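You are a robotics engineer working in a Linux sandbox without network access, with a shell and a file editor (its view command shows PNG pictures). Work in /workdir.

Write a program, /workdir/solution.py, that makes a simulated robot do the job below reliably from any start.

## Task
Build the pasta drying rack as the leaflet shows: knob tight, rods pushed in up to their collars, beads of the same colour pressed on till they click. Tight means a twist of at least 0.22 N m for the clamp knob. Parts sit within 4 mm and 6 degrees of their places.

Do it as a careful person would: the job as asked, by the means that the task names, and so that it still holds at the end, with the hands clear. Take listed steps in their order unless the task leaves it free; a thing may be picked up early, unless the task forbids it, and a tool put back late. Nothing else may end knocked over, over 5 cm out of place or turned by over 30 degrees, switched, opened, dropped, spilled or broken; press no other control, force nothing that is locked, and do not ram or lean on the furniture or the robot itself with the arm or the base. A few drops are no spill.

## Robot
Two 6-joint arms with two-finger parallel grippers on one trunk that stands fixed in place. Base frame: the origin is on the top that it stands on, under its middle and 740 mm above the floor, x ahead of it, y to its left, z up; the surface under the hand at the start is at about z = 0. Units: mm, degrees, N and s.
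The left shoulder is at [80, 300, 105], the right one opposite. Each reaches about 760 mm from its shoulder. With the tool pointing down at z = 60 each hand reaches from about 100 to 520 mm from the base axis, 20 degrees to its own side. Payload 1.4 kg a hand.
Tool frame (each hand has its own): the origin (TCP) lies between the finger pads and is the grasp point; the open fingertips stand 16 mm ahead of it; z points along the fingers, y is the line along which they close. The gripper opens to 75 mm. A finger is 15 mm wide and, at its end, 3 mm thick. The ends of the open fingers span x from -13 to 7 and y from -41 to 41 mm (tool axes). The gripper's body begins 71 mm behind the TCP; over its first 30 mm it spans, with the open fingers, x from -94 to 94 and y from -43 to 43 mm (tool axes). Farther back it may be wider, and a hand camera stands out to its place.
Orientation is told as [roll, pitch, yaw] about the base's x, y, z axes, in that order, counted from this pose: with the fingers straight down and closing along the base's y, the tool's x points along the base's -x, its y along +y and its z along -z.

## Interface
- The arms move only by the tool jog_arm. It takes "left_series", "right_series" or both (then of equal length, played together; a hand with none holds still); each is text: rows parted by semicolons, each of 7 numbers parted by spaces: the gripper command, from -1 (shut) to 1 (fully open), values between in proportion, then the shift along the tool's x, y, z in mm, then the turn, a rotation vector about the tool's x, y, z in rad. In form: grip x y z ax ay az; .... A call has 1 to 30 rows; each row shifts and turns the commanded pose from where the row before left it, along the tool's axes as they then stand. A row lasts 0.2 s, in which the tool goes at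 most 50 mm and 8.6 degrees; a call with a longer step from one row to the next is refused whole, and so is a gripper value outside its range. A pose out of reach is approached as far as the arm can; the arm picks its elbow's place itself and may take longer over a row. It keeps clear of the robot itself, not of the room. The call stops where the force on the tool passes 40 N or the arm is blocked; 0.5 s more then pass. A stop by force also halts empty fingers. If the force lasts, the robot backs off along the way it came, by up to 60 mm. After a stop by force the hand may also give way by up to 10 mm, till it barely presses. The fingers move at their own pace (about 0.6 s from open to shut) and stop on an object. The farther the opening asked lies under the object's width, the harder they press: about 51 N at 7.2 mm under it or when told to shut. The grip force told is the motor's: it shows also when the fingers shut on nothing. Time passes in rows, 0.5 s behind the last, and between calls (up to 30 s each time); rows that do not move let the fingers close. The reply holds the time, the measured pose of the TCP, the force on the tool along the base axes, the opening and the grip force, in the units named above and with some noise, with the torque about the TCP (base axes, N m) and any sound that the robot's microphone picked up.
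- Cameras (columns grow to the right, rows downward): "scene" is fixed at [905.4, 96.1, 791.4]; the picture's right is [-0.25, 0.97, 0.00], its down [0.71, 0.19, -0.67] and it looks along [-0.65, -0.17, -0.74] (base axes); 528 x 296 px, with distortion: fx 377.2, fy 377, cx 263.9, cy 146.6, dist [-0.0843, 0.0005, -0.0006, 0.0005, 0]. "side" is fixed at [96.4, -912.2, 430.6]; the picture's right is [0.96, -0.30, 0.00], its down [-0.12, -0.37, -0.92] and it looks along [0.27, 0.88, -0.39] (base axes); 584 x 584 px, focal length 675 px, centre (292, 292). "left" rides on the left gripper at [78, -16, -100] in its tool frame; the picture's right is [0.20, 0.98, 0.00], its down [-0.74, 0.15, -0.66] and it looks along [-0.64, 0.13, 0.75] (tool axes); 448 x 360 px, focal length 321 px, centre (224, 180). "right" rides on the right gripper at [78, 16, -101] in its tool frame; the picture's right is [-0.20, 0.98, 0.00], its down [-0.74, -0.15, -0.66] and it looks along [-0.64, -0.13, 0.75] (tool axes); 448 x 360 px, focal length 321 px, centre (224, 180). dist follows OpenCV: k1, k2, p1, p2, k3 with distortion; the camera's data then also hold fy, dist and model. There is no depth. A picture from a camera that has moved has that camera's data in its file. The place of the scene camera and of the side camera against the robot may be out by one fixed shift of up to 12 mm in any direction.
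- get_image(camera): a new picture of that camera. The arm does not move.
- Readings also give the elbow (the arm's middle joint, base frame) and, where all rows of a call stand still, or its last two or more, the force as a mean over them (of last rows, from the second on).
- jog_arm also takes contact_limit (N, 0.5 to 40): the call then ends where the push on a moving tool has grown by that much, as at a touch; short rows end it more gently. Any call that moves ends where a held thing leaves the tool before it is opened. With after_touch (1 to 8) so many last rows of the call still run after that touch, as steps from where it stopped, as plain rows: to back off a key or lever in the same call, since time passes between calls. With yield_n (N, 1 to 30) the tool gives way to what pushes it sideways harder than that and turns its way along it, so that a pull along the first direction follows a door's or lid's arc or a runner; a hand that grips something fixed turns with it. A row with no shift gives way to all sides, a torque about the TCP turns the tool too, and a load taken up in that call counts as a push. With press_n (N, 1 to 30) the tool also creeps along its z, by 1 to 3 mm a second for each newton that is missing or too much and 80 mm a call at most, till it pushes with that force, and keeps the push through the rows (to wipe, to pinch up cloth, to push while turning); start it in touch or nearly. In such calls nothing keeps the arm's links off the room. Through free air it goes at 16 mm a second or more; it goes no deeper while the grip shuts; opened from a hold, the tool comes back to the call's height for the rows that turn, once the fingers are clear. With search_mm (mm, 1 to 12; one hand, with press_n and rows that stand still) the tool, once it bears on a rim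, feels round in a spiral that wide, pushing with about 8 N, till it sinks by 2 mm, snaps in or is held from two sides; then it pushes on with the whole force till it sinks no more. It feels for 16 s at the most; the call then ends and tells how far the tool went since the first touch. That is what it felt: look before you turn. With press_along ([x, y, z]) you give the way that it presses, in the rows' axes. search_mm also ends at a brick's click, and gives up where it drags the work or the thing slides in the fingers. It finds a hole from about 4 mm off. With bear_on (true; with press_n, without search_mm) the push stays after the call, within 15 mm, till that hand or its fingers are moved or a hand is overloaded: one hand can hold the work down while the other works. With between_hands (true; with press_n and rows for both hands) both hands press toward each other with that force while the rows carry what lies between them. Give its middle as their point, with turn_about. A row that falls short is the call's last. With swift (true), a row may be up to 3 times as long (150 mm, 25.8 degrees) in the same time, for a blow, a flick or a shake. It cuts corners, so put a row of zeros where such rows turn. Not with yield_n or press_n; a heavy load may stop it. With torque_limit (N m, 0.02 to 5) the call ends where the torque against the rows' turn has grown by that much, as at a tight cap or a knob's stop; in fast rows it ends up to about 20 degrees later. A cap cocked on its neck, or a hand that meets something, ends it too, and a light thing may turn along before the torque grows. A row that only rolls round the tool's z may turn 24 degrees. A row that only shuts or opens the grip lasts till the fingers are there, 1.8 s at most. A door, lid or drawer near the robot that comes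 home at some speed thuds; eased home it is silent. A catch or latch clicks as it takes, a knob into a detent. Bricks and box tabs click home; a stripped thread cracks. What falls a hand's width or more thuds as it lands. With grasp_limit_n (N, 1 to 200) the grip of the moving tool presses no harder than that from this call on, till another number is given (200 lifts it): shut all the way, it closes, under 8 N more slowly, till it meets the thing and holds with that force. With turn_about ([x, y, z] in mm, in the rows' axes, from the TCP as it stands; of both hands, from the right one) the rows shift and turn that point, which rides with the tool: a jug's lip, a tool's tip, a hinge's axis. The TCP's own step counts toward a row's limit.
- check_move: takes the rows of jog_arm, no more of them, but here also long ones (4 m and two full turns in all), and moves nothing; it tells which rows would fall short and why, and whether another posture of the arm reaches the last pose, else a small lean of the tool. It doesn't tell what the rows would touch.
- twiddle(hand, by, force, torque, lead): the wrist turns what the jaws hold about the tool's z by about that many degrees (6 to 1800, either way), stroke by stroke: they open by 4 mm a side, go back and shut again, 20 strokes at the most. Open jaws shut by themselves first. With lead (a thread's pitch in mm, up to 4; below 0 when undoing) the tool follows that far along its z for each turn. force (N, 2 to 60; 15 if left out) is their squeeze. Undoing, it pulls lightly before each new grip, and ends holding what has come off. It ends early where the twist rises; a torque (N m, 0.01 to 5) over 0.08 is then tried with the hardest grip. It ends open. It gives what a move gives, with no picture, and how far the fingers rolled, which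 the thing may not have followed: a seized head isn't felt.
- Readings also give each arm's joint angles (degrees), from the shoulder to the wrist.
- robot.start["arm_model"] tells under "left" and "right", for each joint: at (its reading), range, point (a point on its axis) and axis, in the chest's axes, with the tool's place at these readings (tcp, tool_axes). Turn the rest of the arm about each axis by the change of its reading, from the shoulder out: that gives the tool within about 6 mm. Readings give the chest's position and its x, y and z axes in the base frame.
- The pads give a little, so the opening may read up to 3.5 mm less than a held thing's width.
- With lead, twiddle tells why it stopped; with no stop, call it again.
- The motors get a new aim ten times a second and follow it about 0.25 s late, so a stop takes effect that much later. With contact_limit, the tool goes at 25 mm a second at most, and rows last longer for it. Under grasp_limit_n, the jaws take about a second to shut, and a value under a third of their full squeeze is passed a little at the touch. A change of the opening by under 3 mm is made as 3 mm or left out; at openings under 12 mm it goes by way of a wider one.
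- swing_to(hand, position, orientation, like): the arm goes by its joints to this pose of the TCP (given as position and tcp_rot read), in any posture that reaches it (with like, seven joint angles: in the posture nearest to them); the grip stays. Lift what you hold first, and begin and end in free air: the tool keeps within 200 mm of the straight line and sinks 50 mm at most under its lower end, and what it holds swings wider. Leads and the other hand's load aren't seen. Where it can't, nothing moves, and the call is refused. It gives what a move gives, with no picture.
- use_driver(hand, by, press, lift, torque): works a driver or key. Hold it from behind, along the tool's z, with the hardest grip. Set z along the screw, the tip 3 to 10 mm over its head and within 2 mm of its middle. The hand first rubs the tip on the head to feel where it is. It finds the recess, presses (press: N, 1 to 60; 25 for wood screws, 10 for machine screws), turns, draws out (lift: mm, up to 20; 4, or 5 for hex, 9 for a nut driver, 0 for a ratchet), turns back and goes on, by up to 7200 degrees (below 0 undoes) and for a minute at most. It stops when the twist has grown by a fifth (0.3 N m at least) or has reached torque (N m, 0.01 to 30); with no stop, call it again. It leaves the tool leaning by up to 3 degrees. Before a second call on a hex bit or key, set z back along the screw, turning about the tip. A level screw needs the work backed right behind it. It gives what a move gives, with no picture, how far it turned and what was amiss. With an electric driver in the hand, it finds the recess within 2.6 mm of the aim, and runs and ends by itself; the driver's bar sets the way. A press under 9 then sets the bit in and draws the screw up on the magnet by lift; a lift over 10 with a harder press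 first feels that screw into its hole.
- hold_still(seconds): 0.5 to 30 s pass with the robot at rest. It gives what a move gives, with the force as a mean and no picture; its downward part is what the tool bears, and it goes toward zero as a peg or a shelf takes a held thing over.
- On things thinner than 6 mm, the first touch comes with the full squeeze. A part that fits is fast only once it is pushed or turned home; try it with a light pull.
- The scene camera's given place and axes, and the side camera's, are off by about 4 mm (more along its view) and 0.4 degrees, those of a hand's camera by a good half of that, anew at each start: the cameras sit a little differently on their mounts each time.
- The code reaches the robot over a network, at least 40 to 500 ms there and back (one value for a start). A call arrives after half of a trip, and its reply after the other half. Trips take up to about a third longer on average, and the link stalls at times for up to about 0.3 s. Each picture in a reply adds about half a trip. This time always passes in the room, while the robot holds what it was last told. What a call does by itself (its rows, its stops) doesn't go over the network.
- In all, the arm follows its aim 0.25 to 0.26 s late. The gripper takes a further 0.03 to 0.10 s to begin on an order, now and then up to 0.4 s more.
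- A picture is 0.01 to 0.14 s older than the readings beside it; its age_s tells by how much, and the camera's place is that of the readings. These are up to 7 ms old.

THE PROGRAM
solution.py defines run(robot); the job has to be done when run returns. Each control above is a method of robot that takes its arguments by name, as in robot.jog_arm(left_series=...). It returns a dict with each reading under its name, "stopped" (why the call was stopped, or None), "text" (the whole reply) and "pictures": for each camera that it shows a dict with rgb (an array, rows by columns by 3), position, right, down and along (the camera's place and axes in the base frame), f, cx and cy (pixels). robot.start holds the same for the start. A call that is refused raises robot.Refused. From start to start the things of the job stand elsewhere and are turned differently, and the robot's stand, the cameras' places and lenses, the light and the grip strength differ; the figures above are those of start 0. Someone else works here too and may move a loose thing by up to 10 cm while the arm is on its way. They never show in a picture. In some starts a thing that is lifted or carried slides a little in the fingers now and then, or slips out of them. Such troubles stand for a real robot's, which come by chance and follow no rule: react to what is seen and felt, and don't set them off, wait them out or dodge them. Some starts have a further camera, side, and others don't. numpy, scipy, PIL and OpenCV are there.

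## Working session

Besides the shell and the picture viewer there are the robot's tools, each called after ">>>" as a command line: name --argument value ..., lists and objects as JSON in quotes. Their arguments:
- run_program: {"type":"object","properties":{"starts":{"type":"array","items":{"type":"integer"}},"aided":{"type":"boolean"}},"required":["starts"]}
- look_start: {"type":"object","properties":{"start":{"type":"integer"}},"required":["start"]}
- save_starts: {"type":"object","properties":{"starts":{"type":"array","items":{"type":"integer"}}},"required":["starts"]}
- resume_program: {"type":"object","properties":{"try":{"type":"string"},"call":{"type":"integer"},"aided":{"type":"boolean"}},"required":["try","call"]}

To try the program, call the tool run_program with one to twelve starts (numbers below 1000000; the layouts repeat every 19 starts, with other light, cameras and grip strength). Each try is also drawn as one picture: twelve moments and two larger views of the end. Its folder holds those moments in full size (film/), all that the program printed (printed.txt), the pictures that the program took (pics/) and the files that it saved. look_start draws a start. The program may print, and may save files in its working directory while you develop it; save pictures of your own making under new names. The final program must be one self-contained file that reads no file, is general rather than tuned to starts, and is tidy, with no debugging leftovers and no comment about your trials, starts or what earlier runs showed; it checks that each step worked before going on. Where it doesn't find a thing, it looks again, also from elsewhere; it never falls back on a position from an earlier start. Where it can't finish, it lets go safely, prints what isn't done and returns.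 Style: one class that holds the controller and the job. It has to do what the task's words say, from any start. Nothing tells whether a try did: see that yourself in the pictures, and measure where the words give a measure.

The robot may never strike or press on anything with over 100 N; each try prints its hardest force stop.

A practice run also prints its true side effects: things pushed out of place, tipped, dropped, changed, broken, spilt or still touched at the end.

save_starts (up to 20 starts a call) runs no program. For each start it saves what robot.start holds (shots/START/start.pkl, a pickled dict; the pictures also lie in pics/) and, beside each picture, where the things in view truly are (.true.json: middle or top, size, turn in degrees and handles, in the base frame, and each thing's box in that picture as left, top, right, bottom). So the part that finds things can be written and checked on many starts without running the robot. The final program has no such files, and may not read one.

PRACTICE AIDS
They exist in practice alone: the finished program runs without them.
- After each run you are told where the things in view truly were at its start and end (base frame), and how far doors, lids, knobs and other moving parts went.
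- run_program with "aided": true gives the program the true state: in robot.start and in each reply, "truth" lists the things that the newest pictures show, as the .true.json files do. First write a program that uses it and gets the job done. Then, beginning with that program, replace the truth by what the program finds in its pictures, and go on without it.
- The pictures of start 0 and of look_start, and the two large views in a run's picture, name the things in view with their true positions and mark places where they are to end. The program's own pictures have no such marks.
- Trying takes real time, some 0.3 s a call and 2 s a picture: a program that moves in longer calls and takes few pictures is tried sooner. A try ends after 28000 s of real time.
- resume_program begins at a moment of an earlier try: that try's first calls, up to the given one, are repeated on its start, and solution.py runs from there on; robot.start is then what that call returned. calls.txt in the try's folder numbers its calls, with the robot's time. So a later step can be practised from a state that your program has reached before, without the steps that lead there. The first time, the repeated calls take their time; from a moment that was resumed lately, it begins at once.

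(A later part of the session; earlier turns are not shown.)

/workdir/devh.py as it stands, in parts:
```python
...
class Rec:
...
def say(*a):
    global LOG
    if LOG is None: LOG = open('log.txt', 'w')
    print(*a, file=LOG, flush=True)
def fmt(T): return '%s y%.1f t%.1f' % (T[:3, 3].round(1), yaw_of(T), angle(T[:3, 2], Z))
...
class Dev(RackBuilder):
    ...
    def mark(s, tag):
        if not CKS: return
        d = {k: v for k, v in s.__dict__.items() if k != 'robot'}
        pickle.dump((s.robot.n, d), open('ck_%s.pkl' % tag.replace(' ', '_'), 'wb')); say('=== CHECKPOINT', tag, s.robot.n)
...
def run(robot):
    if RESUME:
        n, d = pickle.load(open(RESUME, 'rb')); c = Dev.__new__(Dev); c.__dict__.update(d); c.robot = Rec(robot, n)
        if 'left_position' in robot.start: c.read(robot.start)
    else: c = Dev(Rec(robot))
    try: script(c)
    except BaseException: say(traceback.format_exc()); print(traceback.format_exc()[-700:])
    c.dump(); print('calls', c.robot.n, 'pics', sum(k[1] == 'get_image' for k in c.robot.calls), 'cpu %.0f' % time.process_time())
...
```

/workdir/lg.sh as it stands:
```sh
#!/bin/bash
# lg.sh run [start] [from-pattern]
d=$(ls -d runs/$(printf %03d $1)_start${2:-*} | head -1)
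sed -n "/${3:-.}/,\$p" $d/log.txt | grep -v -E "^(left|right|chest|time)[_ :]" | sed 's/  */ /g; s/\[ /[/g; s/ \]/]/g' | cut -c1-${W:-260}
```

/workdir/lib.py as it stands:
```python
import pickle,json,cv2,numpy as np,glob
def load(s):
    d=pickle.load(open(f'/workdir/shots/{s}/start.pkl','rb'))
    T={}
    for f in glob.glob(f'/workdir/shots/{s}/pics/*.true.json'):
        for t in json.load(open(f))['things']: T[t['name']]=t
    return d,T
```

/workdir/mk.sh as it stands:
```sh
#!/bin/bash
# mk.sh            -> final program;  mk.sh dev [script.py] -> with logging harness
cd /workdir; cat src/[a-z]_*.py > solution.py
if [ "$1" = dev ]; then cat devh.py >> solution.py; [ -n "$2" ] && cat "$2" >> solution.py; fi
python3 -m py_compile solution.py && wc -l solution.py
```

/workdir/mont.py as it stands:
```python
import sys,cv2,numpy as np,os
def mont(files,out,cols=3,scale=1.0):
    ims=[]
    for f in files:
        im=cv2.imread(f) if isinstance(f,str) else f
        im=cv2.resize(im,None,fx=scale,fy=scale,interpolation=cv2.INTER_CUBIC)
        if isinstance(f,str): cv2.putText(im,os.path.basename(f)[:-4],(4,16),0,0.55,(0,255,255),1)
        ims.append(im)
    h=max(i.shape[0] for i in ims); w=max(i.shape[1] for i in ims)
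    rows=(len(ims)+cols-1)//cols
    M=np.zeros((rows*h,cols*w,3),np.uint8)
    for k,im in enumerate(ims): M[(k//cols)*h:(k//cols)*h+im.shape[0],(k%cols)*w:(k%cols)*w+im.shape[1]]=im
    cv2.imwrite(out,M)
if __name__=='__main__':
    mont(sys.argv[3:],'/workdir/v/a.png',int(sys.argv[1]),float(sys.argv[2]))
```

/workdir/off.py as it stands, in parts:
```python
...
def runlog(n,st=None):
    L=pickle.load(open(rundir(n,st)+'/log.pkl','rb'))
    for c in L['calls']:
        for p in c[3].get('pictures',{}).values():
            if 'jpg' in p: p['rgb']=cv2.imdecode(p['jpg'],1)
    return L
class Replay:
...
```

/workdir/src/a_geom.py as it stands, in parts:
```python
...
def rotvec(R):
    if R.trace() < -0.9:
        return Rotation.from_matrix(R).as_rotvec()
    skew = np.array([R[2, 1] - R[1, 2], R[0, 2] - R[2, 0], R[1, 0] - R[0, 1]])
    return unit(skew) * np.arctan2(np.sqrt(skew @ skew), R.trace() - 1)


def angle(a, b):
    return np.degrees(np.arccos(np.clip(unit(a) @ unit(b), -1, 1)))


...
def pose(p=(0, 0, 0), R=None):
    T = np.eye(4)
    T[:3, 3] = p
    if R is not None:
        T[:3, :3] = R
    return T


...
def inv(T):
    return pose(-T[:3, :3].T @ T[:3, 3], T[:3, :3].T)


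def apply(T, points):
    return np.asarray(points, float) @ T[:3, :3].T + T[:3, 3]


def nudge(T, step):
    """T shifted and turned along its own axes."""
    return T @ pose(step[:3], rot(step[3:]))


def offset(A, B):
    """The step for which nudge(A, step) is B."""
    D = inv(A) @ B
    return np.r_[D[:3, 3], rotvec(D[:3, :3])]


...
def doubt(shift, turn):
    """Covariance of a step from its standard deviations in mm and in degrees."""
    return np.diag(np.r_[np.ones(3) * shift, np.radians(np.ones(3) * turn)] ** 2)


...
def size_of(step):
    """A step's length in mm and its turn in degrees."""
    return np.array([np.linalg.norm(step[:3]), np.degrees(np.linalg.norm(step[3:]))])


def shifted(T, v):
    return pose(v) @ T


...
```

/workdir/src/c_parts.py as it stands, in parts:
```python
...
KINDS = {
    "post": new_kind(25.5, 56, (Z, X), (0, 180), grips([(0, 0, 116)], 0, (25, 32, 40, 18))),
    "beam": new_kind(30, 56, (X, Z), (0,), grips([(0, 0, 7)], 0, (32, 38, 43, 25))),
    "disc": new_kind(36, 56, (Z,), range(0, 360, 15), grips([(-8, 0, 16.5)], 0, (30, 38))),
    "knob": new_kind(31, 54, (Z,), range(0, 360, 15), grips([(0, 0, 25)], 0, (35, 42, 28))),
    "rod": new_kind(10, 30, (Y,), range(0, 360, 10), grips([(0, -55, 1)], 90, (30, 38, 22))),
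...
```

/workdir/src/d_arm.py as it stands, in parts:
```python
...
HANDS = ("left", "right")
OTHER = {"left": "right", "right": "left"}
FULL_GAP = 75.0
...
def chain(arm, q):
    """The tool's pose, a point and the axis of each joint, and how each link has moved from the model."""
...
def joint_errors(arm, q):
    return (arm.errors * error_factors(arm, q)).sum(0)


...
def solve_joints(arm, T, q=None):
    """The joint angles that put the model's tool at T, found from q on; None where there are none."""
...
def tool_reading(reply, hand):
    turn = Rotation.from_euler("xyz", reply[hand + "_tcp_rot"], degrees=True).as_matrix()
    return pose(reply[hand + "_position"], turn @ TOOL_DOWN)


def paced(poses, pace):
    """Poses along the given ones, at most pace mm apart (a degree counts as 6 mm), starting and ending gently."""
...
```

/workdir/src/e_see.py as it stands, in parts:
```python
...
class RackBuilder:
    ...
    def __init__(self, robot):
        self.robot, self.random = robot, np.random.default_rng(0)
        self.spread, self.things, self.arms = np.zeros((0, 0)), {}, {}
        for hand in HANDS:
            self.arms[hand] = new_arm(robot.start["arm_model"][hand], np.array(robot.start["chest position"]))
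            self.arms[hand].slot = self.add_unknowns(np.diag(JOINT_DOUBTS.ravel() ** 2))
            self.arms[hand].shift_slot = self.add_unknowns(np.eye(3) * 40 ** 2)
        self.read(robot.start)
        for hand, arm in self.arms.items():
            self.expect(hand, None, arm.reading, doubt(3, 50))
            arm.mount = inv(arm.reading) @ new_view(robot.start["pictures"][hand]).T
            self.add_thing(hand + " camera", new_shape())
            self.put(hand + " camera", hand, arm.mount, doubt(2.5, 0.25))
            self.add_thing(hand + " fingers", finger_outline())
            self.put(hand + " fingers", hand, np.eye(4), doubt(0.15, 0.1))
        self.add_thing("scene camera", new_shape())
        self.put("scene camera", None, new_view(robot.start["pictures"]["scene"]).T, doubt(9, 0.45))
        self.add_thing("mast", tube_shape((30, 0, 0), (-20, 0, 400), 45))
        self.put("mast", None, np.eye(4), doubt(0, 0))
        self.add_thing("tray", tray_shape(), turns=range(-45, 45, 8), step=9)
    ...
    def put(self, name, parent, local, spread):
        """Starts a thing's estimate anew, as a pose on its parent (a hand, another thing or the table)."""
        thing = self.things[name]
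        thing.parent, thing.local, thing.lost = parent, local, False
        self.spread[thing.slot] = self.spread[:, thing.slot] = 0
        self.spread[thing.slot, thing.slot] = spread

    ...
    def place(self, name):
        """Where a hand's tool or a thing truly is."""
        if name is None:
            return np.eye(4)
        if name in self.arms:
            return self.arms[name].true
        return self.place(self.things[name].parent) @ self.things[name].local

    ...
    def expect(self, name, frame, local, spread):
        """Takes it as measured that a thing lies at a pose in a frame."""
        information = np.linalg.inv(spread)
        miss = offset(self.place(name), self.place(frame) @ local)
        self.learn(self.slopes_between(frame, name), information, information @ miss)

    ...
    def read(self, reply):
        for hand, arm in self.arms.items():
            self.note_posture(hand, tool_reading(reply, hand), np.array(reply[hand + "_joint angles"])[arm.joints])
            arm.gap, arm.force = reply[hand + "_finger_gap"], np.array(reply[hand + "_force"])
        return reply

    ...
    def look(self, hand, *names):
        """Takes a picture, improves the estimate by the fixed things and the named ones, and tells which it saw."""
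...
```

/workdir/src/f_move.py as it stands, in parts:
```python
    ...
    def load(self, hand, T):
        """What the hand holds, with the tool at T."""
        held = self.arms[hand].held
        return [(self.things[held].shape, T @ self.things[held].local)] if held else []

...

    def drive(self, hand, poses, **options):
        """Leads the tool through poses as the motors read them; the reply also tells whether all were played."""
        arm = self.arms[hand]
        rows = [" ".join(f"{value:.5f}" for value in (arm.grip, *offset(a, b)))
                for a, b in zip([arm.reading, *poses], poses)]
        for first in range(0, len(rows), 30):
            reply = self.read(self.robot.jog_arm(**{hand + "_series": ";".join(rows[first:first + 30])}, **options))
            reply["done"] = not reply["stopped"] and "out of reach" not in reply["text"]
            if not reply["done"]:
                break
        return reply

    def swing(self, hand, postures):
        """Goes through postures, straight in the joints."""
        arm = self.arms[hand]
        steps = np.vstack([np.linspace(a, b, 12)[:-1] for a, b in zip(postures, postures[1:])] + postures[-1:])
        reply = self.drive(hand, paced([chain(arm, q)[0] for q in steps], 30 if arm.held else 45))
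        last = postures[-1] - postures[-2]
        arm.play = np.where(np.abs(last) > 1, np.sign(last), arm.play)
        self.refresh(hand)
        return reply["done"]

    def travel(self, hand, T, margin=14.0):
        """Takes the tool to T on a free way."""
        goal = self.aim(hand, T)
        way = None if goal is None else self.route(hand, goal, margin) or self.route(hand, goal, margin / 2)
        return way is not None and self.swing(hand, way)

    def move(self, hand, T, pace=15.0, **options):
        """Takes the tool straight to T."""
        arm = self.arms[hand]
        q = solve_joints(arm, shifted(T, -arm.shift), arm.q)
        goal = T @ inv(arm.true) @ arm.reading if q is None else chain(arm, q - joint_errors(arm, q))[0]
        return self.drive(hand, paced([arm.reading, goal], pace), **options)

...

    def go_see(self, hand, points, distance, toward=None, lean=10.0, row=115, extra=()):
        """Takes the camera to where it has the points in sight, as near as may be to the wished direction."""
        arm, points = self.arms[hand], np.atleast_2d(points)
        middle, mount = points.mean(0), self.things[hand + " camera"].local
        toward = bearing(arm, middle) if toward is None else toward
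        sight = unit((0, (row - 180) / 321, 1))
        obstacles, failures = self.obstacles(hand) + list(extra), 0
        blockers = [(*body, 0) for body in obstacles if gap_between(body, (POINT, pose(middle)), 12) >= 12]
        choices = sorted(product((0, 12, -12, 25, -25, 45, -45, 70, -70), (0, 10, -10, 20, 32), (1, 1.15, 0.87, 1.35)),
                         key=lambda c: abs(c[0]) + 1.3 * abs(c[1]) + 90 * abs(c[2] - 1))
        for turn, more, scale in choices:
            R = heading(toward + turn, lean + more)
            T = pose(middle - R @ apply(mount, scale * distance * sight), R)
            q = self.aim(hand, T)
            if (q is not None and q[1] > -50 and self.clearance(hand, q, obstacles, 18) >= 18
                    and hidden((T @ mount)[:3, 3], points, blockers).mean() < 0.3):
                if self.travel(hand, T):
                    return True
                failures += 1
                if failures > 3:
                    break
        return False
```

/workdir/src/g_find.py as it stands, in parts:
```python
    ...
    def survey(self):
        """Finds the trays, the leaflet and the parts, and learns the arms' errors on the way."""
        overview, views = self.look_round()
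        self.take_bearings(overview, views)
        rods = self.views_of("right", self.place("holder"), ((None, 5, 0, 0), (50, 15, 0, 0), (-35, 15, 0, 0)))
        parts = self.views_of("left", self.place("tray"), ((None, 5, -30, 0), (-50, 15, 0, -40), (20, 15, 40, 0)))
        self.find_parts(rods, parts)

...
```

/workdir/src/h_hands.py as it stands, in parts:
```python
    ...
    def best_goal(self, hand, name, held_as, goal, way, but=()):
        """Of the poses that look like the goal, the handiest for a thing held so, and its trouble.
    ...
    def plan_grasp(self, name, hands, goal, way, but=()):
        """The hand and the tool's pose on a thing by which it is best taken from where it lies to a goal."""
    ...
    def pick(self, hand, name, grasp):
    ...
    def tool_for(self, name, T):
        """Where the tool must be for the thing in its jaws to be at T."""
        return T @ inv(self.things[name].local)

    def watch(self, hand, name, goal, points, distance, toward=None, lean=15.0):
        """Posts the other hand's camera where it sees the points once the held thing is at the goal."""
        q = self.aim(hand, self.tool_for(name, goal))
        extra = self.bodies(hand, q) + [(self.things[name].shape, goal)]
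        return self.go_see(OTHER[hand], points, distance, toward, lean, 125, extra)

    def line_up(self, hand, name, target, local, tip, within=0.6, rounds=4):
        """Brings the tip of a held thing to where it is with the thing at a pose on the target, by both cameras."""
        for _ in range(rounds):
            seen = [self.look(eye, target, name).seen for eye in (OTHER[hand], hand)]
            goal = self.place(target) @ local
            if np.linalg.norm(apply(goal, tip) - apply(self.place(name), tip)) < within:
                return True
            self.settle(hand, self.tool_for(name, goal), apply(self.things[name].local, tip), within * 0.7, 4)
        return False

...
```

View /workdir/v/a.png

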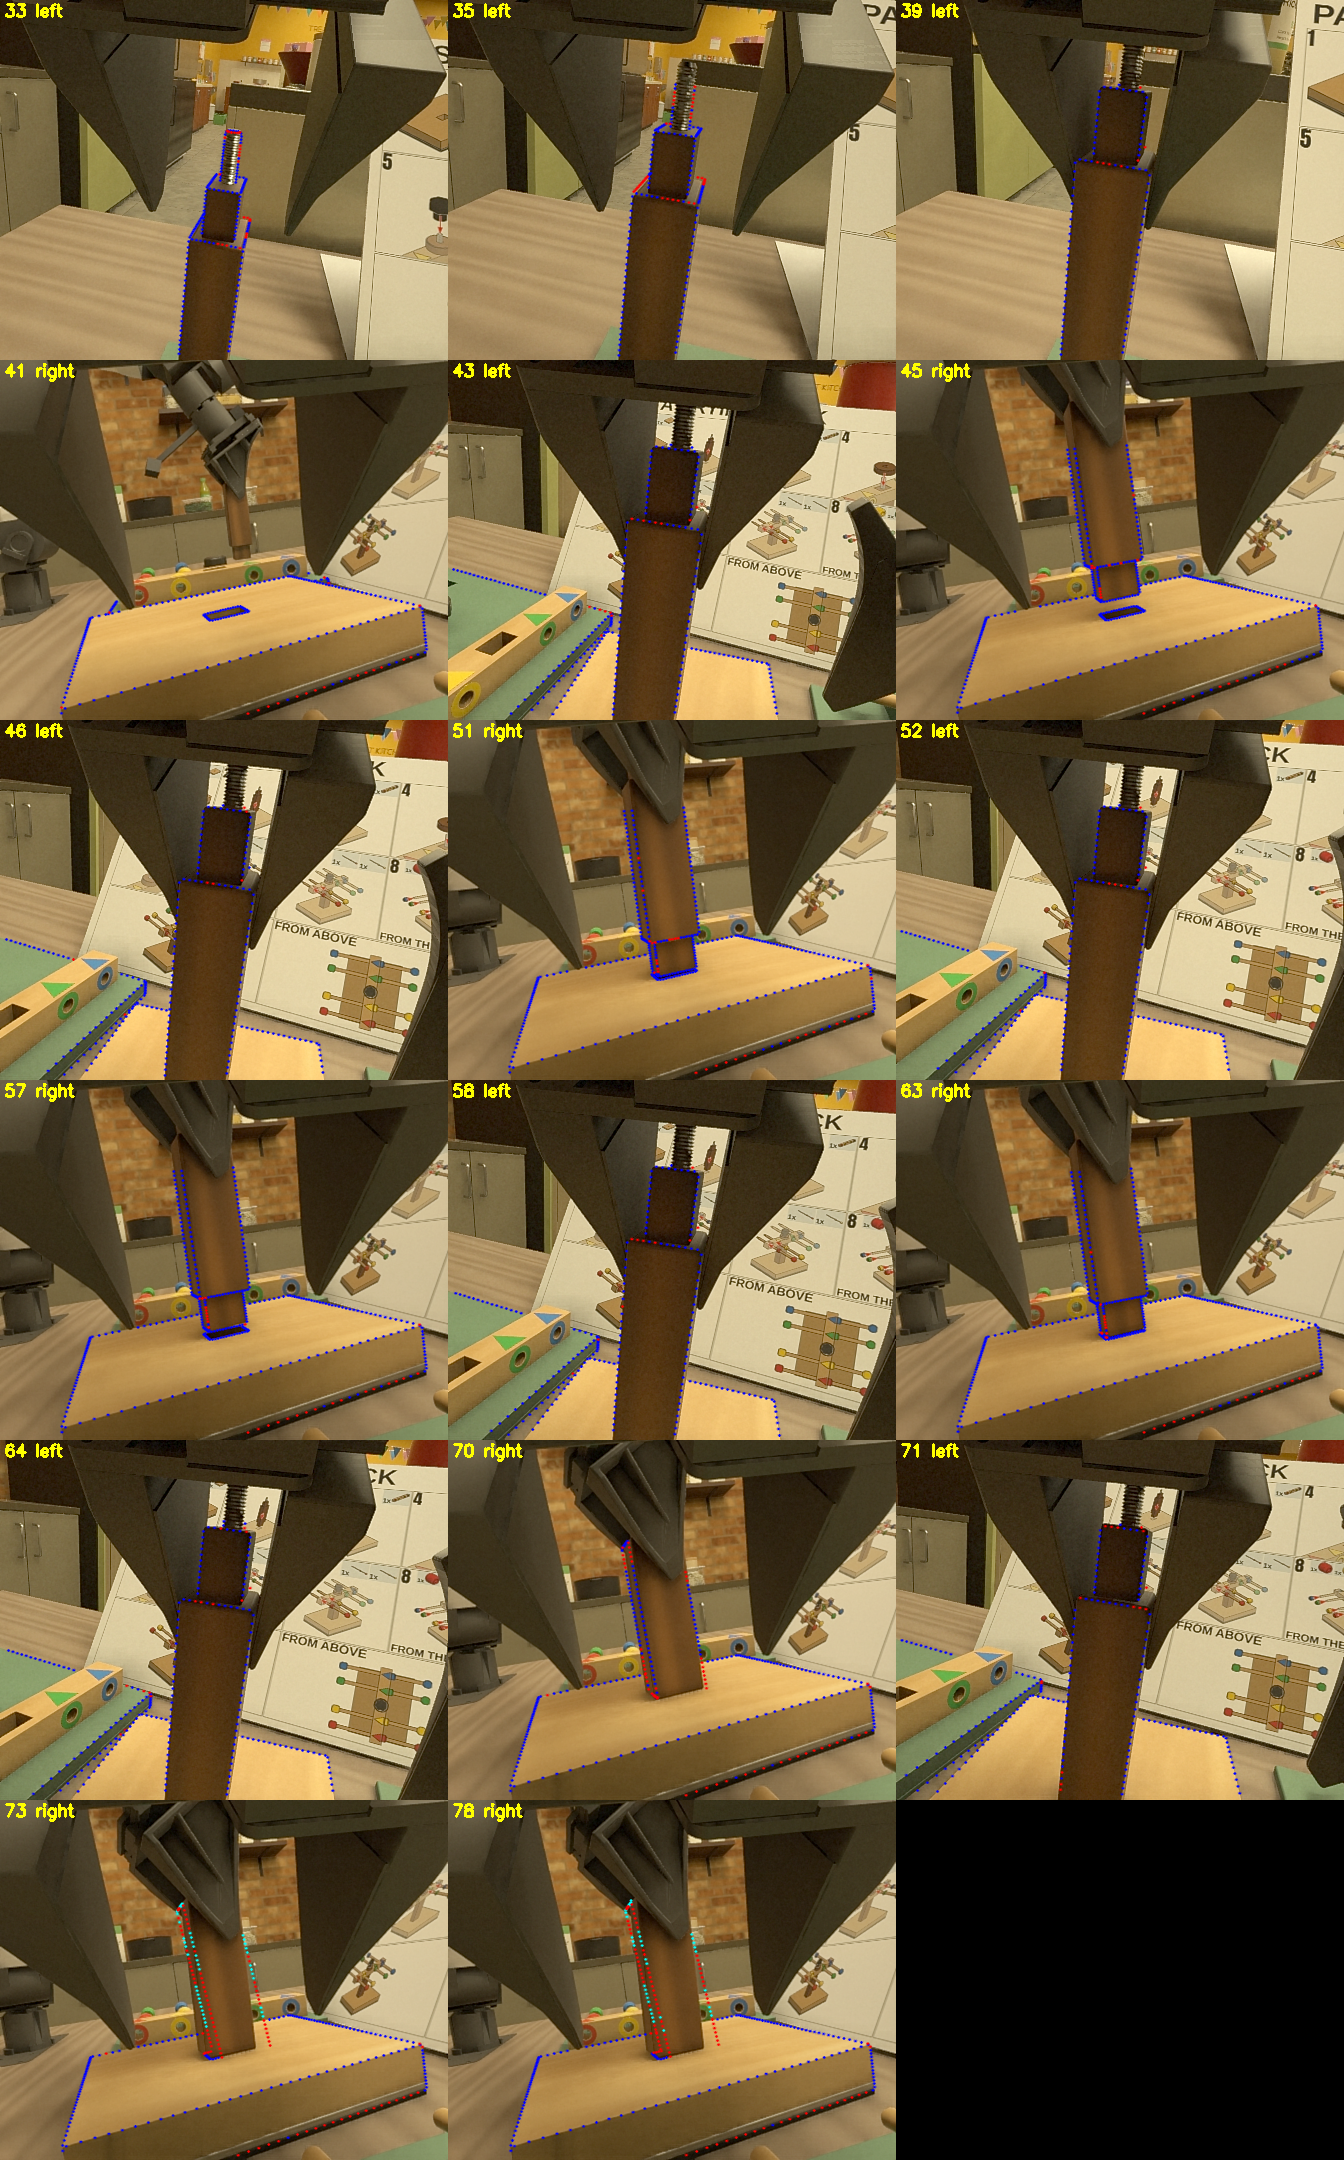

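```bash
cd /workdir; cat > t22.py <<'E'
from off import *
import off; off.LOG=open('/dev/null','w')
for run,st in ((10,5),(9,23),(9,28),(9,0)):
  L=runlog(run,st); c=Dev(Rec(Replay(L)))
  for h in HANDS:
    arm=c.arms[h]; C=tool_reading(L['start'],h); D=[];TT=[]
    for n,k,kw,r in L['calls']:
        if k!='jog_arm' or h+'_series' not in kw: continue
        if 'press_n' in kw: break
        for row in kw[h+'_series'].split(';'): C=nudge(C,np.array(row.split(),float)[1:])
        R=tool_reading(r,h); q=solve_joints(arm,R,np.array(r[h+'_joint angles'])[arm.joints]); qc=solve_joints(arm,C,q)
        T,P,A,_=chain(arm,q); tau=np.cross(A,(T[:3,3]-P)/1000)@np.array(r[h+'_force'])+A@np.array(r[h+'_moment'])
        D.append(qc-q); TT.append(-tau)
    D=np.array(D);TT=np.array(TT)
    if run==10 and h=='left': print(np.c_[D,TT][5:].round(2))
    print(run,st,h,len(D),'K',[round(np.polyfit(np.radians(D[:,j]),TT[:,j],1)[0]) for j in range(6)],'r',np.array([np.corrcoef(D[:,j],TT[:,j])[0,1] for j in range(6)]),'sd',D.std(0),'mean',D.mean(0))
E
python3 t22.py
```

```text
[[ 0.11 -0.04  0.26 -0.06  0.1  -0.09  0.11  0.28  0.84  0.27 -0.08  0.05]
 [-0.19 -0.08  0.05 -0.   -0.25 -0.29 -0.04 -0.14  0.06  0.2  -0.02  0.  ]
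 [ 0.11  0.32 -0.39  0.24  0.15  0.14  0.32  0.31  0.42  0.04 -0.17  0.04]
 [ 0.07  0.25 -0.28  0.16  0.13  0.    0.13 -0.1  -0.41 -0.32 -0.08  0.04]
 [-0.08  0.4  -0.18 -0.17 -0.08  0.02 -0.1   0.27  0.68  0.44  0.01 -0.  ]
 [-0.04  0.44 -0.1  -0.15  0.    0.04 -0.38  0.47  0.48  0.05  0.13 -0.02]
 [ 0.03  0.47 -0.12 -0.04  0.05  0.01 -0.44  0.5   0.97  0.5   0.18 -0.03]
 [-0.02  0.44 -0.08  0.06  0.07  0.05  0.34  0.32  0.11 -0.12 -0.18  0.06]
 [ 0.04  0.01 -0.66 -0.23  0.09  0.05 -0.39 -0.69 -0.94 -0.36  0.22 -0.08]
 [ 0.05  0.42 -1.29  0.56  0.54  0.33  0.56 -0.97 -1.61 -1.05 -0.02  0.24]
 [-0.23  0.41 -0.75  0.04  0.02 -0.17 -0.19 -0.12  0.05  0.11  0.07 -0.02]
 [-0.23  0.17 -0.68  0.    0.09  0.02 -0.16 -0.12  0.31  0.39  0.03 -0.09]
 [-0.32  0.03 -0.74  0.12  0.05  0.01 -0.53  0.51  1.54  1.27  0.08 -0.15]
 [-0.17 -0.16 -0.92  0.34  0.11 -0.01 -0.54 -0.43  0.47  0.8   0.21 -0.16]
 [-0.08 -0.53 -0.53 -0.07  0.06 -0.19  0.09 -0.62 -0.68 -0.27  0.07  0.03]
 [-0.03 -0.64 -0.39 -0.04  0.25  0.26  0.44 -1.21 -1.57 -0.87  0.05  0.15]
 [-0.01 -0.9  -0.08 -0.29  0.26  0.01  0.1  -0.3   0.08  0.29 -0.01 -0.02]
 [-0.04 -0.51 -0.43 -0.13  0.23 -0.13 -0.3   0.16  0.72  0.63  0.07 -0.09]
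 [ 0.14 -0.27 -0.54 -0.25  0.25 -0.15  0.65 -1.46 -2.51 -1.64 -0.01  0.18]
 [-0.08 -0.04 -0.49 -0.37  0.28 -0.11  0.12 -0.46 -0.51 -0.27  0.    0.11]
 [ 0.    0.18 -0.5  -0.38  0.31  0.02  0.32 -0.4  -0.71 -0.5  -0.04  0.09]
 [-0.07  0.33 -0.74  0.19  0.34  0.14  0.8  -0.71 -1.6  -1.25 -0.14  0.25]
 [-0.06  0.13 -0.79  0.18  0.19 -0.18  0.1  -0.77 -1.01 -0.58  0.07  0.12]
 [-0.05  0.01 -0.88  0.23  0.16 -0.27  0.29 -0.15 -0.2  -0.09 -0.08  0.  ]
 [-0.   -0.23 -0.68 -0.03  0.14 -0.45  0.38 -0.58 -0.75 -0.4  -0.03  0.05]
 [ 0.01 -0.32 -0.47 -0.17  0.11 -0.17  0.08 -0.42 -0.12  0.17 -0.   -0.01]
 [ 0.11 -0.49 -0.37 -0.15  0.09  0.01 -0.25 -0.29  0.63  0.85  0.05 -0.18]]
10 5 left 32 K [63, 31, 56, -7, -13, 10] r [ 0.43  0.41  0.37 -0.04 -0.37  0.26] sd [0.13 0.36 0.33 0.21 0.16 0.16] mean [-0.06  0.02 -0.44  0.01  0.11 -0.06]
10 5 right 9 K [29, 27, 43, 21, -22, 10] r [ 0.5   0.67  0.43  0.43 -0.38  0.61] sd [0.26 0.29 0.22 0.25 0.2  0.23] mean [-0.08  0.1   0.01  0.04 -0.09 -0.22]
9 23 left 8 K [23, 11, 41, -46, -16, 0] r [ 0.86  0.41  0.41 -0.66 -0.54 -0.03] sd [0.33 0.29 0.26 0.28 0.27 0.31] mean [-0.16 -0.14  0.05 -0.02 -0.15 -0.02]
9 23 right 8 K [14, 52, -22, 46, -28, 9] r [ 0.65  0.56 -0.11  0.2  -0.85  0.74] sd [0.34 0.17 0.21 0.11 0.26 0.35] mean [-0.15  0.03 -0.08  0.15 -0.11 -0.23]
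9 28 left 8 K [22, -72, 39, -43, -17, 10] r [ 0.84 -0.49  0.38 -0.49 -0.74  0.89] sd [0.34 0.09 0.38 0.25 0.31 0.4 ] mean [-0.   -0.07 -0.    0.02 -0.07 -0.04]
9 28 right 8 K [8, 7, 19, -12, -5, 3] r [ 0.71  0.27  0.28 -0.22 -0.32  0.6 ] sd [0.46 0.25 0.27 0.22 0.3  0.4 ] mean [-0.12 -0.09  0.35 -0.35 -0.03 -0.11]
9 0 left 8 K [14, -26, 15, -53, 2, 5] r [ 0.52 -0.58  0.18 -0.61  0.1   0.34] sd [0.26 0.24 0.39 0.24 0.23 0.27] mean [ 0.02 -0.06  0.13 -0.02  0.05  0.06]
9 0 right 8 K [14, -156, -63, 68, -3, 4] r [ 0.28 -0.62 -0.25  0.45 -0.08  0.42] sd [0.14 0.08 0.19 0.18 0.19 0.35] mean [ 0.09 -0.07  0.17 -0.09  0.03  0.09]
```

```bash
cd /workdir; sed -n '68,74p' runs/010_start5/calls.txt | cut -c1-200; ls runs/010_start5; cat > ex5.py <<'E'
RESUME='/workdir/runs/010_start5/ck_post_pressed.pkl'
def st(c,h='left'):
    a=c.arms[h]; say('     q',a.q,'tilt',np.degrees(offset(a.true,c.ref)[3:]))
def script(c):
    a=c.arms['left']; c.ref=c.tool_for('post',c.place('base')@pose((0,0,6))); st(c)
    r=c.drive('left',[a.reading]*5); st(c)
    r=c.drive('left',[a.reading]*8,yield_n=1); st(c)
    r=c.drive('left',[a.reading]*5); st(c)
    r=c.drive('left',[shifted(a.reading,-2*Z)],contact_limit=0.5); st(c); say(r['stopped'])
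    r=c.drive('left',[a.reading]*5); st(c)
    for k in range(5): c.move('left',shifted(c.place('left'),4*Z),3); r=c.drive('left',[a.reading]*3); st(c)
    c.look('right','base','post'); say(fmt(inv(c.place('base'))@c.place('post')),fmt(c.place('base')))
E
./mk.sh dev ex5.py
```

```text
68 115.4 s jog_arm
69 134.8 s jog_arm
70 135.0 s get_image
71 135.5 s get_image
72 138.5 s jog_arm
73 138.7 s get_image
74 140.3 s jog_arm
calls.txt
ck_post_in.pkl
ck_post_over.pkl
ck_post_pressed.pkl
ck_post_up.pkl
ck_survey.pkl
film
film.png
log.pkl
log.txt
pics
printed.txt
solution.py
1439 solution.py
```

>>> resume_program --try "010_start5" --call 73 --aided true

```text
start 5: the program ran to its end; ended at 163 s after 16 calls; force stops 0; side effects: pr post is still touched; picture: runs/011_start5/film.png
truly, at the start (base frame, mm): pasta rack base middle [312.0, -37.0, 15.0], turned -83.0 degrees; pasta rack post middle [413.0, 276.0, 95.0], turned -90.0 degrees; pasta rack beam middle [332.0, 112.0, 29.0], turned -90.0 degrees; clamp disc middle [358.0, 276.0, 22.0], turned -90.0 degrees; red drying rod middle [316.0, -284.0, 29.0], turned 2.0 degrees; yellow drying rod middle [366.0, -283.0, 29.0], turned 2.0 degrees; green drying rod middle [416.0, -281.0, 29.0], turned 2.0 degrees; blue drying rod middle [266.0, -286.0, 29.0], turned 2.0 degrees; clamp knob middle [349.0, 204.0, 31.0], turned -55.0 degrees; red end bead middle [248.0, 202.0, 26.0], turned 159.0 degrees; yellow end bead middle [303.0, 202.0, 26.0], turned 159.0 degrees; green end bead middle [248.0, 277.0, 26.0], turned 159.0 degrees; blue end bead middle [303.0, 277.0, 26.0], turned 159.0 degrees; rod holder middle [340.0, -284.0, 15.0], turned -88.0 degrees; pasta rack parts holder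 middle [332.0, 192.0, 9.0], turned -90.0 degrees; pasta drying rack leaflet middle [565.0, -40.0, 133.0], turned -90.0 degrees
truly, at the end (base frame, mm): pasta rack base middle [313.0, -37.0, 15.0], turned -83.0 degrees; pasta rack post middle [315.0, -35.0, 113.0], turned -83.0 degrees; pasta rack beam middle [332.0, 112.0, 29.0], turned -90.0 degrees; clamp disc middle [358.0, 276.0, 22.0], turned -90.0 degrees; red drying rod middle [316.0, -284.0, 29.0], turned 2.0 degrees; yellow drying rod middle [366.0, -283.0, 29.0], turned 2.0 degrees; green drying rod middle [416.0, -281.0, 29.0], turned 2.0 degrees; blue drying rod middle [266.0, -286.0, 29.0], turned 2.0 degrees; clamp knob middle [349.0, 204.0, 31.0], turned -55.0 degrees; red end bead middle [248.0, 202.0, 26.0], turned 159.0 degrees; yellow end bead middle [303.0, 202.0, 26.0], turned 159.0 degrees; green end bead middle [248.0, 277.0, 26.0], turned 159.0 degrees; blue end bead middle [303.0, 277.0, 26.0], turned 159.0 degrees; rod holder middle [340.0, -284.0, 15.0], turned -88.0 degrees; pasta drying rack leaflet middle [565.0, -40.0, 133.0], turned -90.0 degrees; pasta rack parts holder middle [332.0, 192.0, 9.0], turned -90.0 degrees
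calls 89 pics 1 cpu 1
```

```bash
cd /workdir; ./lg.sh 11
```

```text
 q [61.39 21.16 82.64 58.32 125.75 63.17] tilt [-2.37 5.63 -0.32]
#74 t141 l 5r d[-0. -0. -0.] at[317. -34.5 120.] e[0. 0. 0.] F[-4. 2.5 20.1] M[0.51, 0.37, 0.05] gap25.4/50 
 q [61.42 21.13 82.71 58.25 125.85 63.18] tilt [-2.37 5.72 -0.33]
#75 t143 l 8r {'yield_n': 1} d[0.1 -0. 0.] at[317. -34.6 120.] e[0.1 0. 0.] F[-4.7 1.2 20.7] M[0.54, 0.3, 0.03] gap25.4/49 
 q [61.41 21.14 82.7 58.25 125.84 63.16] tilt [-2.37 5.73 -0.33]
#76 t145 l 5r d[-0. -0. 0.] at[317. -34.6 120.] e[0. 0. 0.] F[-5. 1.5 21.5] M[0.57, 0.33, 0.01] gap25.4/51 
 q [61.41 21.14 82.7 58.25 125.84 63.16] tilt [-2.37 5.73 -0.33]
#77 t146 l 1r {'contact_limit': 0.5} d[0.6 1.1 2.5] at[317.7 -33.5 122.5] e[0.5 1.2 4.6] F[-0.8 1.4 1.8] M[0.08, -0.07, 0.02] gap25.4/50 stopped in row 1 (left hand): the force on the tool changed by as much as was asked; the commanded pose now lies on the row
 q [61.59 20.87 82.72 58.37 126.69 63.05] tilt [-2.22 6.53 -0.46]
stopped in row 1 (left hand): the force on the tool changed by as much as was asked; the commanded pose now lies on the row's line, as far along as the tool got
#78 t148 l 5r d[-0.1 0. 0.1] at[317.6 -33.5 122.6] e[0. -0.1 0.1] F[0.1 0.7 1.3] M[0.07, -0.05, 0.03] gap25.4/50 
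 q [61.58 20.79 82.81 58.23 126.64 62.97] tilt [-2.3 6.52 -0.49]
#79 t149 l 4r d[0.2 -0.1 0.4] at[317.7 -33.5 123.] e[0.1 0.2 -3.8] F[-1.3 3.7 -2.] M[-0.01, -0.13, 0.01] gap25.4/50 
#80 t151 l 3r d[0. -0. 0.] at[317.7 -33.6 123.] e[0. 0. 0.] F[-0.7 2.9 -2.4] M[-0.01, -0.16, 0.02] gap25.4/50 
 q [61.57 20.86 82.67 58.42 126.68 63.02] tilt [-2.26 6.54 -0.44]
#81 t152 l 4r d[0. -0.5 4.] at[317.8 -34. 127.] e[0.2 -0.1 -0.3] F[0.1 1.9 -0.6] M[-0.01, -0.09, -0.02] gap25.4/50 
#82 t154 l 3r d[-0. -0. -0.] at[317.8 -34. 127.] e[0. 0. 0.] F[-1.3 1.7 -2.7] M[0.0, -0.09, 0.03] gap25.4/50 
 q [61.48 20.97 81.61 59.41 126.47 62.99] tilt [-2.33 6.4 -0.45]
#83 t155 l 4r d[-0. 0.2 4.] at[317.8 -33.8 130.9] e[0. 0.3 -0.1] F[-0.5 1.7 -1.6] M[-0.04, -0.1, 0.02] gap25.4/50 
#84 t156 l 3r d[0. 0. 0.] at[317.8 -33.8 130.9] e[0. 0. 0.] F[-0.8 2.2 -1.7] M[0.02, -0.09, 0.01] gap25.4/50 
 q [61.47 21.03 80.63 60.43 126.52 63.05] tilt [-2.24 6.39 -0.42]
#85 t158 l 4r d[-0.1 -0.6 3.2] at[317.7 -34.3 134.2] e[-0.3 -0.7 -0.9] F[1.2 -1.8 -0.8] M[0.05, -0.04, -0.01] gap25.4/50 
#86 t159 l 3r d[0.3 0.2 0.1] at[318. -34.1 134.3] e[0.6 0.5 0.1] F[0.1 1.1 -1.8] M[0.01, -0.08, -0.01] gap25.4/50 
 q [61.43 21.26 79.54 61.4 126.44 62.92] tilt [-2.18 6.31 -0.59]
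#87 t161 l 4r d[0.1 0.1 3.4] at[318. -34. 137.6] e[0.2 0.2 -0.6] F[-0.1 1.9 -1.2] M[0.0, -0.1, 0.01] gap25.4/50 
#88 t162 l 3r d[0. -0.1 -0.] at[318.1 -34.1 137.6] e[0. -0.1 0.] F[0.7 1.7 -2.7] M[-0.04, -0.07, 0.01] gap25.4/50 
 q [61.4 21.36 78.63 62.26 126.47 63.01] tilt [-2.13 6.3 -0.51]
#89 t162 PIC right
 base True m0.76 n191 d[0.1 -0. 0.3] [0.1 -0. 0.] -> [313.1 -36. 0.3] y7.2 t0.2
 post False m0.18 n147 d[-0.3 0.1 -0.1] [-0. -0.1 0.] -> [329.5 -35.8 21.8] y5.7 t6.4
[16.3 -1.8 21.6] y-1.5 t6.5 [313.1 -36. 0.3] y7.2 t0.2
```

```bash
cd /workdir; python3 - <<'E'
p='src/e_see.py'; s=open(p).read()
s=s.replace("            self.expect(hand, None, arm.reading, doubt(3, 50))\n","            self.expect(hand, None, arm.reading, doubt(3, 50))\n            arm.command = arm.reading\n")
open(p,'w').write(s)
p='src/f_move.py'; s=open(p).read()
a=s.index('    def drive('); b=s.index('    def swing(')
s=s[:a]+'''    def drive(self, hand, poses, **options):
        """Leads the tool's command through the poses; the reply also tells whether all were played."""
        arm = self.arms[hand]
        rows = [" ".join(f"{value:.5f}" for value in (arm.grip, *offset(a, b)))
                for a, b in zip([arm.command, *poses], poses)]
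        for first in range(0, len(rows), 30):
            reply = self.read(self.robot.jog_arm(**{hand + "_series": ";".join(rows[first:first + 30])}, **options))
            reply["done"] = not reply["stopped"] and "out of reach" not in reply["text"]
            arm.command = poses[-1] if reply["done"] else arm.reading
            if not reply["done"]:
                break
        return reply

    def pause(self, hand, rows=1, **options):
        return self.drive(hand, [self.arms[hand].command] * rows, **options)

    def relax(self, hand):
        """Takes the command back to where the tool is, so that it no longer presses."""
        arm = self.arms[hand]
        return self.drive(hand, paced([arm.command, arm.reading], 15))

'''+s[b:]
s=s.replace("paced([chain(arm, q)[0] for q in steps], 30","paced([arm.command] + [chain(arm, q)[0] for q in steps[1:]], 30")
a=s.index('    def move('); b=s.index('    def go_see(')
s=s[:a]+'''    def as_read(self, hand, T):
        """What the motors read with the tool truly at T, near where it is now."""
        arm = self.arms[hand]
        q = solve_joints(arm, shifted(T, -arm.shift), arm.q)
        return T @ inv(arm.true) @ arm.reading if q is None else chain(arm, q - joint_errors(arm, q))[0]

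    def move(self, hand, T, pace=15.0, **options):
        """Takes the tool straight to T."""
        return self.drive(hand, paced([self.arms[hand].command, self.as_read(hand, T)], pace), **options)

    def correct(self, hand, T, pace=15.0, share=1.0, **options):
        """Moves the command by a share of what the tool lacks of T, and so works against friction and load."""
        arm = self.arms[hand]
        goal = nudge(arm.command, share * offset(arm.reading, self.as_read(hand, T)))
        return self.drive(hand, paced([arm.command, goal], pace), **options)

    def settle(self, hand, goal, point=(0, 0, 0), within=0.7, tries=4, free=(0, 0, 0)):
        """Works the joints' friction off until a point of the tool is where it would be at the goal.

        A miss along the direction free counts for less."""
        for _ in range(tries):
            miss = apply(self.place(hand), point) - apply(goal, point)
            if (np.linalg.norm(miss - 0.7 * (miss @ free) * np.asarray(free)) < within
                    and size_of(offset(self.place(hand), goal))[1] < 1.2 * within):
                return True
            if not self.correct(hand, goal, share=0.8)["done"]:
                break
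        return False

    def set_gap(self, hand, gap, force=None):
        self.arms[hand].grip = float(np.clip(2 * gap / FULL_GAP - 1, -1, 1))
        return self.pause(hand, **({"grasp_limit_n": force} if force else {}))

'''+s[b:]
open(p,'w').write(s)
p='src/h_hands.py'; s=open(p).read()
a=s.index('    def line_up(')
s=s[:a]+'''    def line_up(self, hand, name, target, local, tip, way, rounds=3):
        """Brings the tip of a held thing to where it is with the thing at a pose on the target, by both cameras."""
        for _ in range(rounds):
            for eye in (OTHER[hand], hand):
                self.look(eye, target, name)
            goal, free = self.place(target) @ local, self.place(target)[:3, :3] @ way
            miss = apply(goal, tip) - apply(self.place(name), tip)
            self.settle(hand, self.tool_for(name, goal), apply(self.things[name].local, tip), 0.6, 4, free)
            if np.linalg.norm(miss - (miss @ free) * free) < 1.5:
                return True
        return False

    def press(self, hand, direction, force, rows=3, **options):
        along = [round(float(v), 4) for v in self.place(hand)[:3, :3].T @ direction]
        return self.pause(hand, rows, press_n=force, press_along=along, **options)

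    def let_go(self, hand, name, parent, local, spread, back=45.0):
        """Opens the jaws on a thing that now sits on a parent, and draws the tool back along the fingers."""
        self.relax(hand)
        self.set_gap(hand, KINDS[name.split()[-1]].gap)
        self.arms[hand].held = None
        self.put(name, parent, local, spread)
        self.move(hand, self.place(hand) @ pose(-back * Z), 10)
'''
open(p,'w').write(s)
p='devh.py'; s=open(p).read()
s=s.replace("if 'left_position' in robot.start: c.read(robot.start)","if 'left_position' in robot.start: c.read(robot.start)\n        c.marks = {}")
open(p,'w').write(s)
E
cat > ex6.py <<'E'
def st(c,ref,h='left'):
    a=c.arms[h]; say('     q',a.q,'off',(c.place(h)-ref)[:3,3],np.degrees(rotvec(c.place(h)[:3,:3]@ref[:3,:3].T)))
def mount(c,name,target,seat,depth,tip,over,see,hands=('left',)):
    way=[(0,0,0),(0,0,depth+5),(0,0,over+8)]
    hand,grasp=c.plan_grasp(name,list(hands),c.place(target)@seat,way,[target])
    say('grasp',hand,grasp[:3,3],angle(grasp[:3,2],-Z))
    ok=c.pick(hand,name,grasp); say('picked',ok); c.mark(name+'_up')
    assert ok
    cost,goal=c.best_goal(hand,name,c.things[name].local,c.place(target)@seat,way,[target])
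    local=inv(c.place(target))@goal
    say('watch',c.watch(hand,name,shifted(goal,(depth+5)*Z),apply(c.place(target),see),230,70))
    c.look(OTHER[hand],target)
    assert c.travel(hand,c.tool_for(name,shifted(c.place(target)@local,(over+8)*Z)))
    if over>depth:
        for eye in HANDS: c.look(eye,target,name)
        c.move(hand,c.tool_for(name,shifted(c.place(target)@local,(depth+5)*Z)),8,contact_limit=10)
    say('line',c.line_up(hand,name,target,shifted(local,(depth+5)*Z),tip,Z))
    c.mark(name+'_over')
    goal=c.tool_for(name,c.place(target)@local)
    c.correct(hand,shifted(goal,-2*Z),4,contact_limit=10); st(c,goal,hand)
    for eye in HANDS: c.look(eye,target,name)
    say('rel',fmt(inv(c.place(target))@c.place(name)))
    c.mark(name+'_in')
    return hand,local
def script(c):
    c.survey(); c.mark('survey')
    for name,target,z,depth,tip,over,see in (('post','base',6,24,(0,0,0),30,[(0,0,30),(0,0,55)]),
        ('beam','post',145,24,(0,0,-13),50,[(0,0,150),(0,0,175)]),('disc','post',158,23,(0,0,0),23,[(0,0,165),(0,0,190)])):
        hand,local=mount(c,name,target,pose((0,0,z)),depth,tip,over,see)
        c.let_go(hand,name,target,local,doubt((.5,.5,2),1))
        for eye in HANDS: c.look(eye,'base','post',name)
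        say('rel',fmt(inv(c.place(target))@c.place(name))); c.mark(name+'_done')
    mount(c,'knob','post',pose((0,0,181)),0,(0,0,0),0,[(0,0,175),(0,0,195)])
E
./mk.sh dev ex6.py
```

```text
1490 solution.py
```

>>> run_program --starts '[5]' --aided true

```text
start 5: the program ran to its end; ended at 112 s after 65 calls; force stops 0; side effects: none; picture: runs/012_start5/film.png
truly, at the start (base frame, mm): pasta rack base middle [312.0, -37.0, 15.0], turned -83.0 degrees; pasta rack post middle [413.0, 276.0, 95.0], turned -90.0 degrees; pasta rack beam middle [332.0, 112.0, 29.0], turned -90.0 degrees; clamp disc middle [358.0, 276.0, 22.0], turned -90.0 degrees; red drying rod middle [316.0, -284.0, 29.0], turned 2.0 degrees; yellow drying rod middle [366.0, -283.0, 29.0], turned 2.0 degrees; green drying rod middle [416.0, -281.0, 29.0], turned 2.0 degrees; blue drying rod middle [266.0, -286.0, 29.0], turned 2.0 degrees; clamp knob middle [349.0, 204.0, 31.0], turned -55.0 degrees; red end bead middle [248.0, 202.0, 26.0], turned 159.0 degrees; yellow end bead middle [303.0, 202.0, 26.0], turned 159.0 degrees; green end bead middle [248.0, 277.0, 26.0], turned 159.0 degrees; blue end bead middle [303.0, 277.0, 26.0], turned 159.0 degrees; rod holder middle [340.0, -284.0, 15.0], turned -88.0 degrees; pasta rack parts holder middle [332.0, 192.0, 9.0], turned -90.0 degrees; pasta drying rack leaflet middle [565.0, -40.0, 133.0], turned -90.0 degrees
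truly, at the end (base frame, mm): pasta rack base middle [312.0, -37.0, 15.0], turned -83.0 degrees; pasta rack post middle [312.0, -37.0, 99.0], turned -84.0 degrees; pasta rack beam middle [332.0, 112.0, 29.0], turned -90.0 degrees; clamp disc middle [358.0, 276.0, 22.0], turned -90.0 degrees; red drying rod middle [316.0, -284.0, 29.0], turned 2.0 degrees; yellow drying rod middle [366.0, -283.0, 29.0], turned 2.0 degrees; green drying rod middle [416.0, -281.0, 29.0], turned 2.0 degrees; blue drying rod middle [266.0, -286.0, 29.0], turned 2.0 degrees; clamp knob middle [349.0, 204.0, 31.0], turned -55.0 degrees; red end bead middle [248.0, 202.0, 26.0], turned 159.0 degrees; yellow end bead middle [303.0, 202.0, 26.0], turned 159.0 degrees; green end bead middle [248.0, 277.0, 26.0], turned 159.0 degrees; blue end bead middle [303.0, 277.0, 26.0], turned 159.0 degrees; rod holder middle [340.0, -284.0, 15.0], turned -88.0 degrees; pasta rack parts holder middle [332.0, 192.0, 9.0], turned -90.0 degrees; pasta drying rack leaflet middle [565.0, -40.0, 133.0], turned -90.0 degrees
Traceback (most recent call last):
  File "solution.py", line 1453, in run
    try: script(c)
         ~~~~~~^^^
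  File "solution.py", line 1486, in script
    hand,local=mount(c,name,target,pose((0,0,z)),depth,tip,over,see)
               ~~~~~^^^^^^^^^^^^^^^^^^^^^^^^^^^^^^^^^^^^^^^^^^^^^^^^
  File "solution.py", line 1463, in mount
    say('grasp',hand,grasp[:3,3],angle(grasp[:3,2],-Z))
                     ~~~~~^^^^^^
TypeError: 'NoneType' object is not subscriptable

calls 65 pics 28 cpu 28
```

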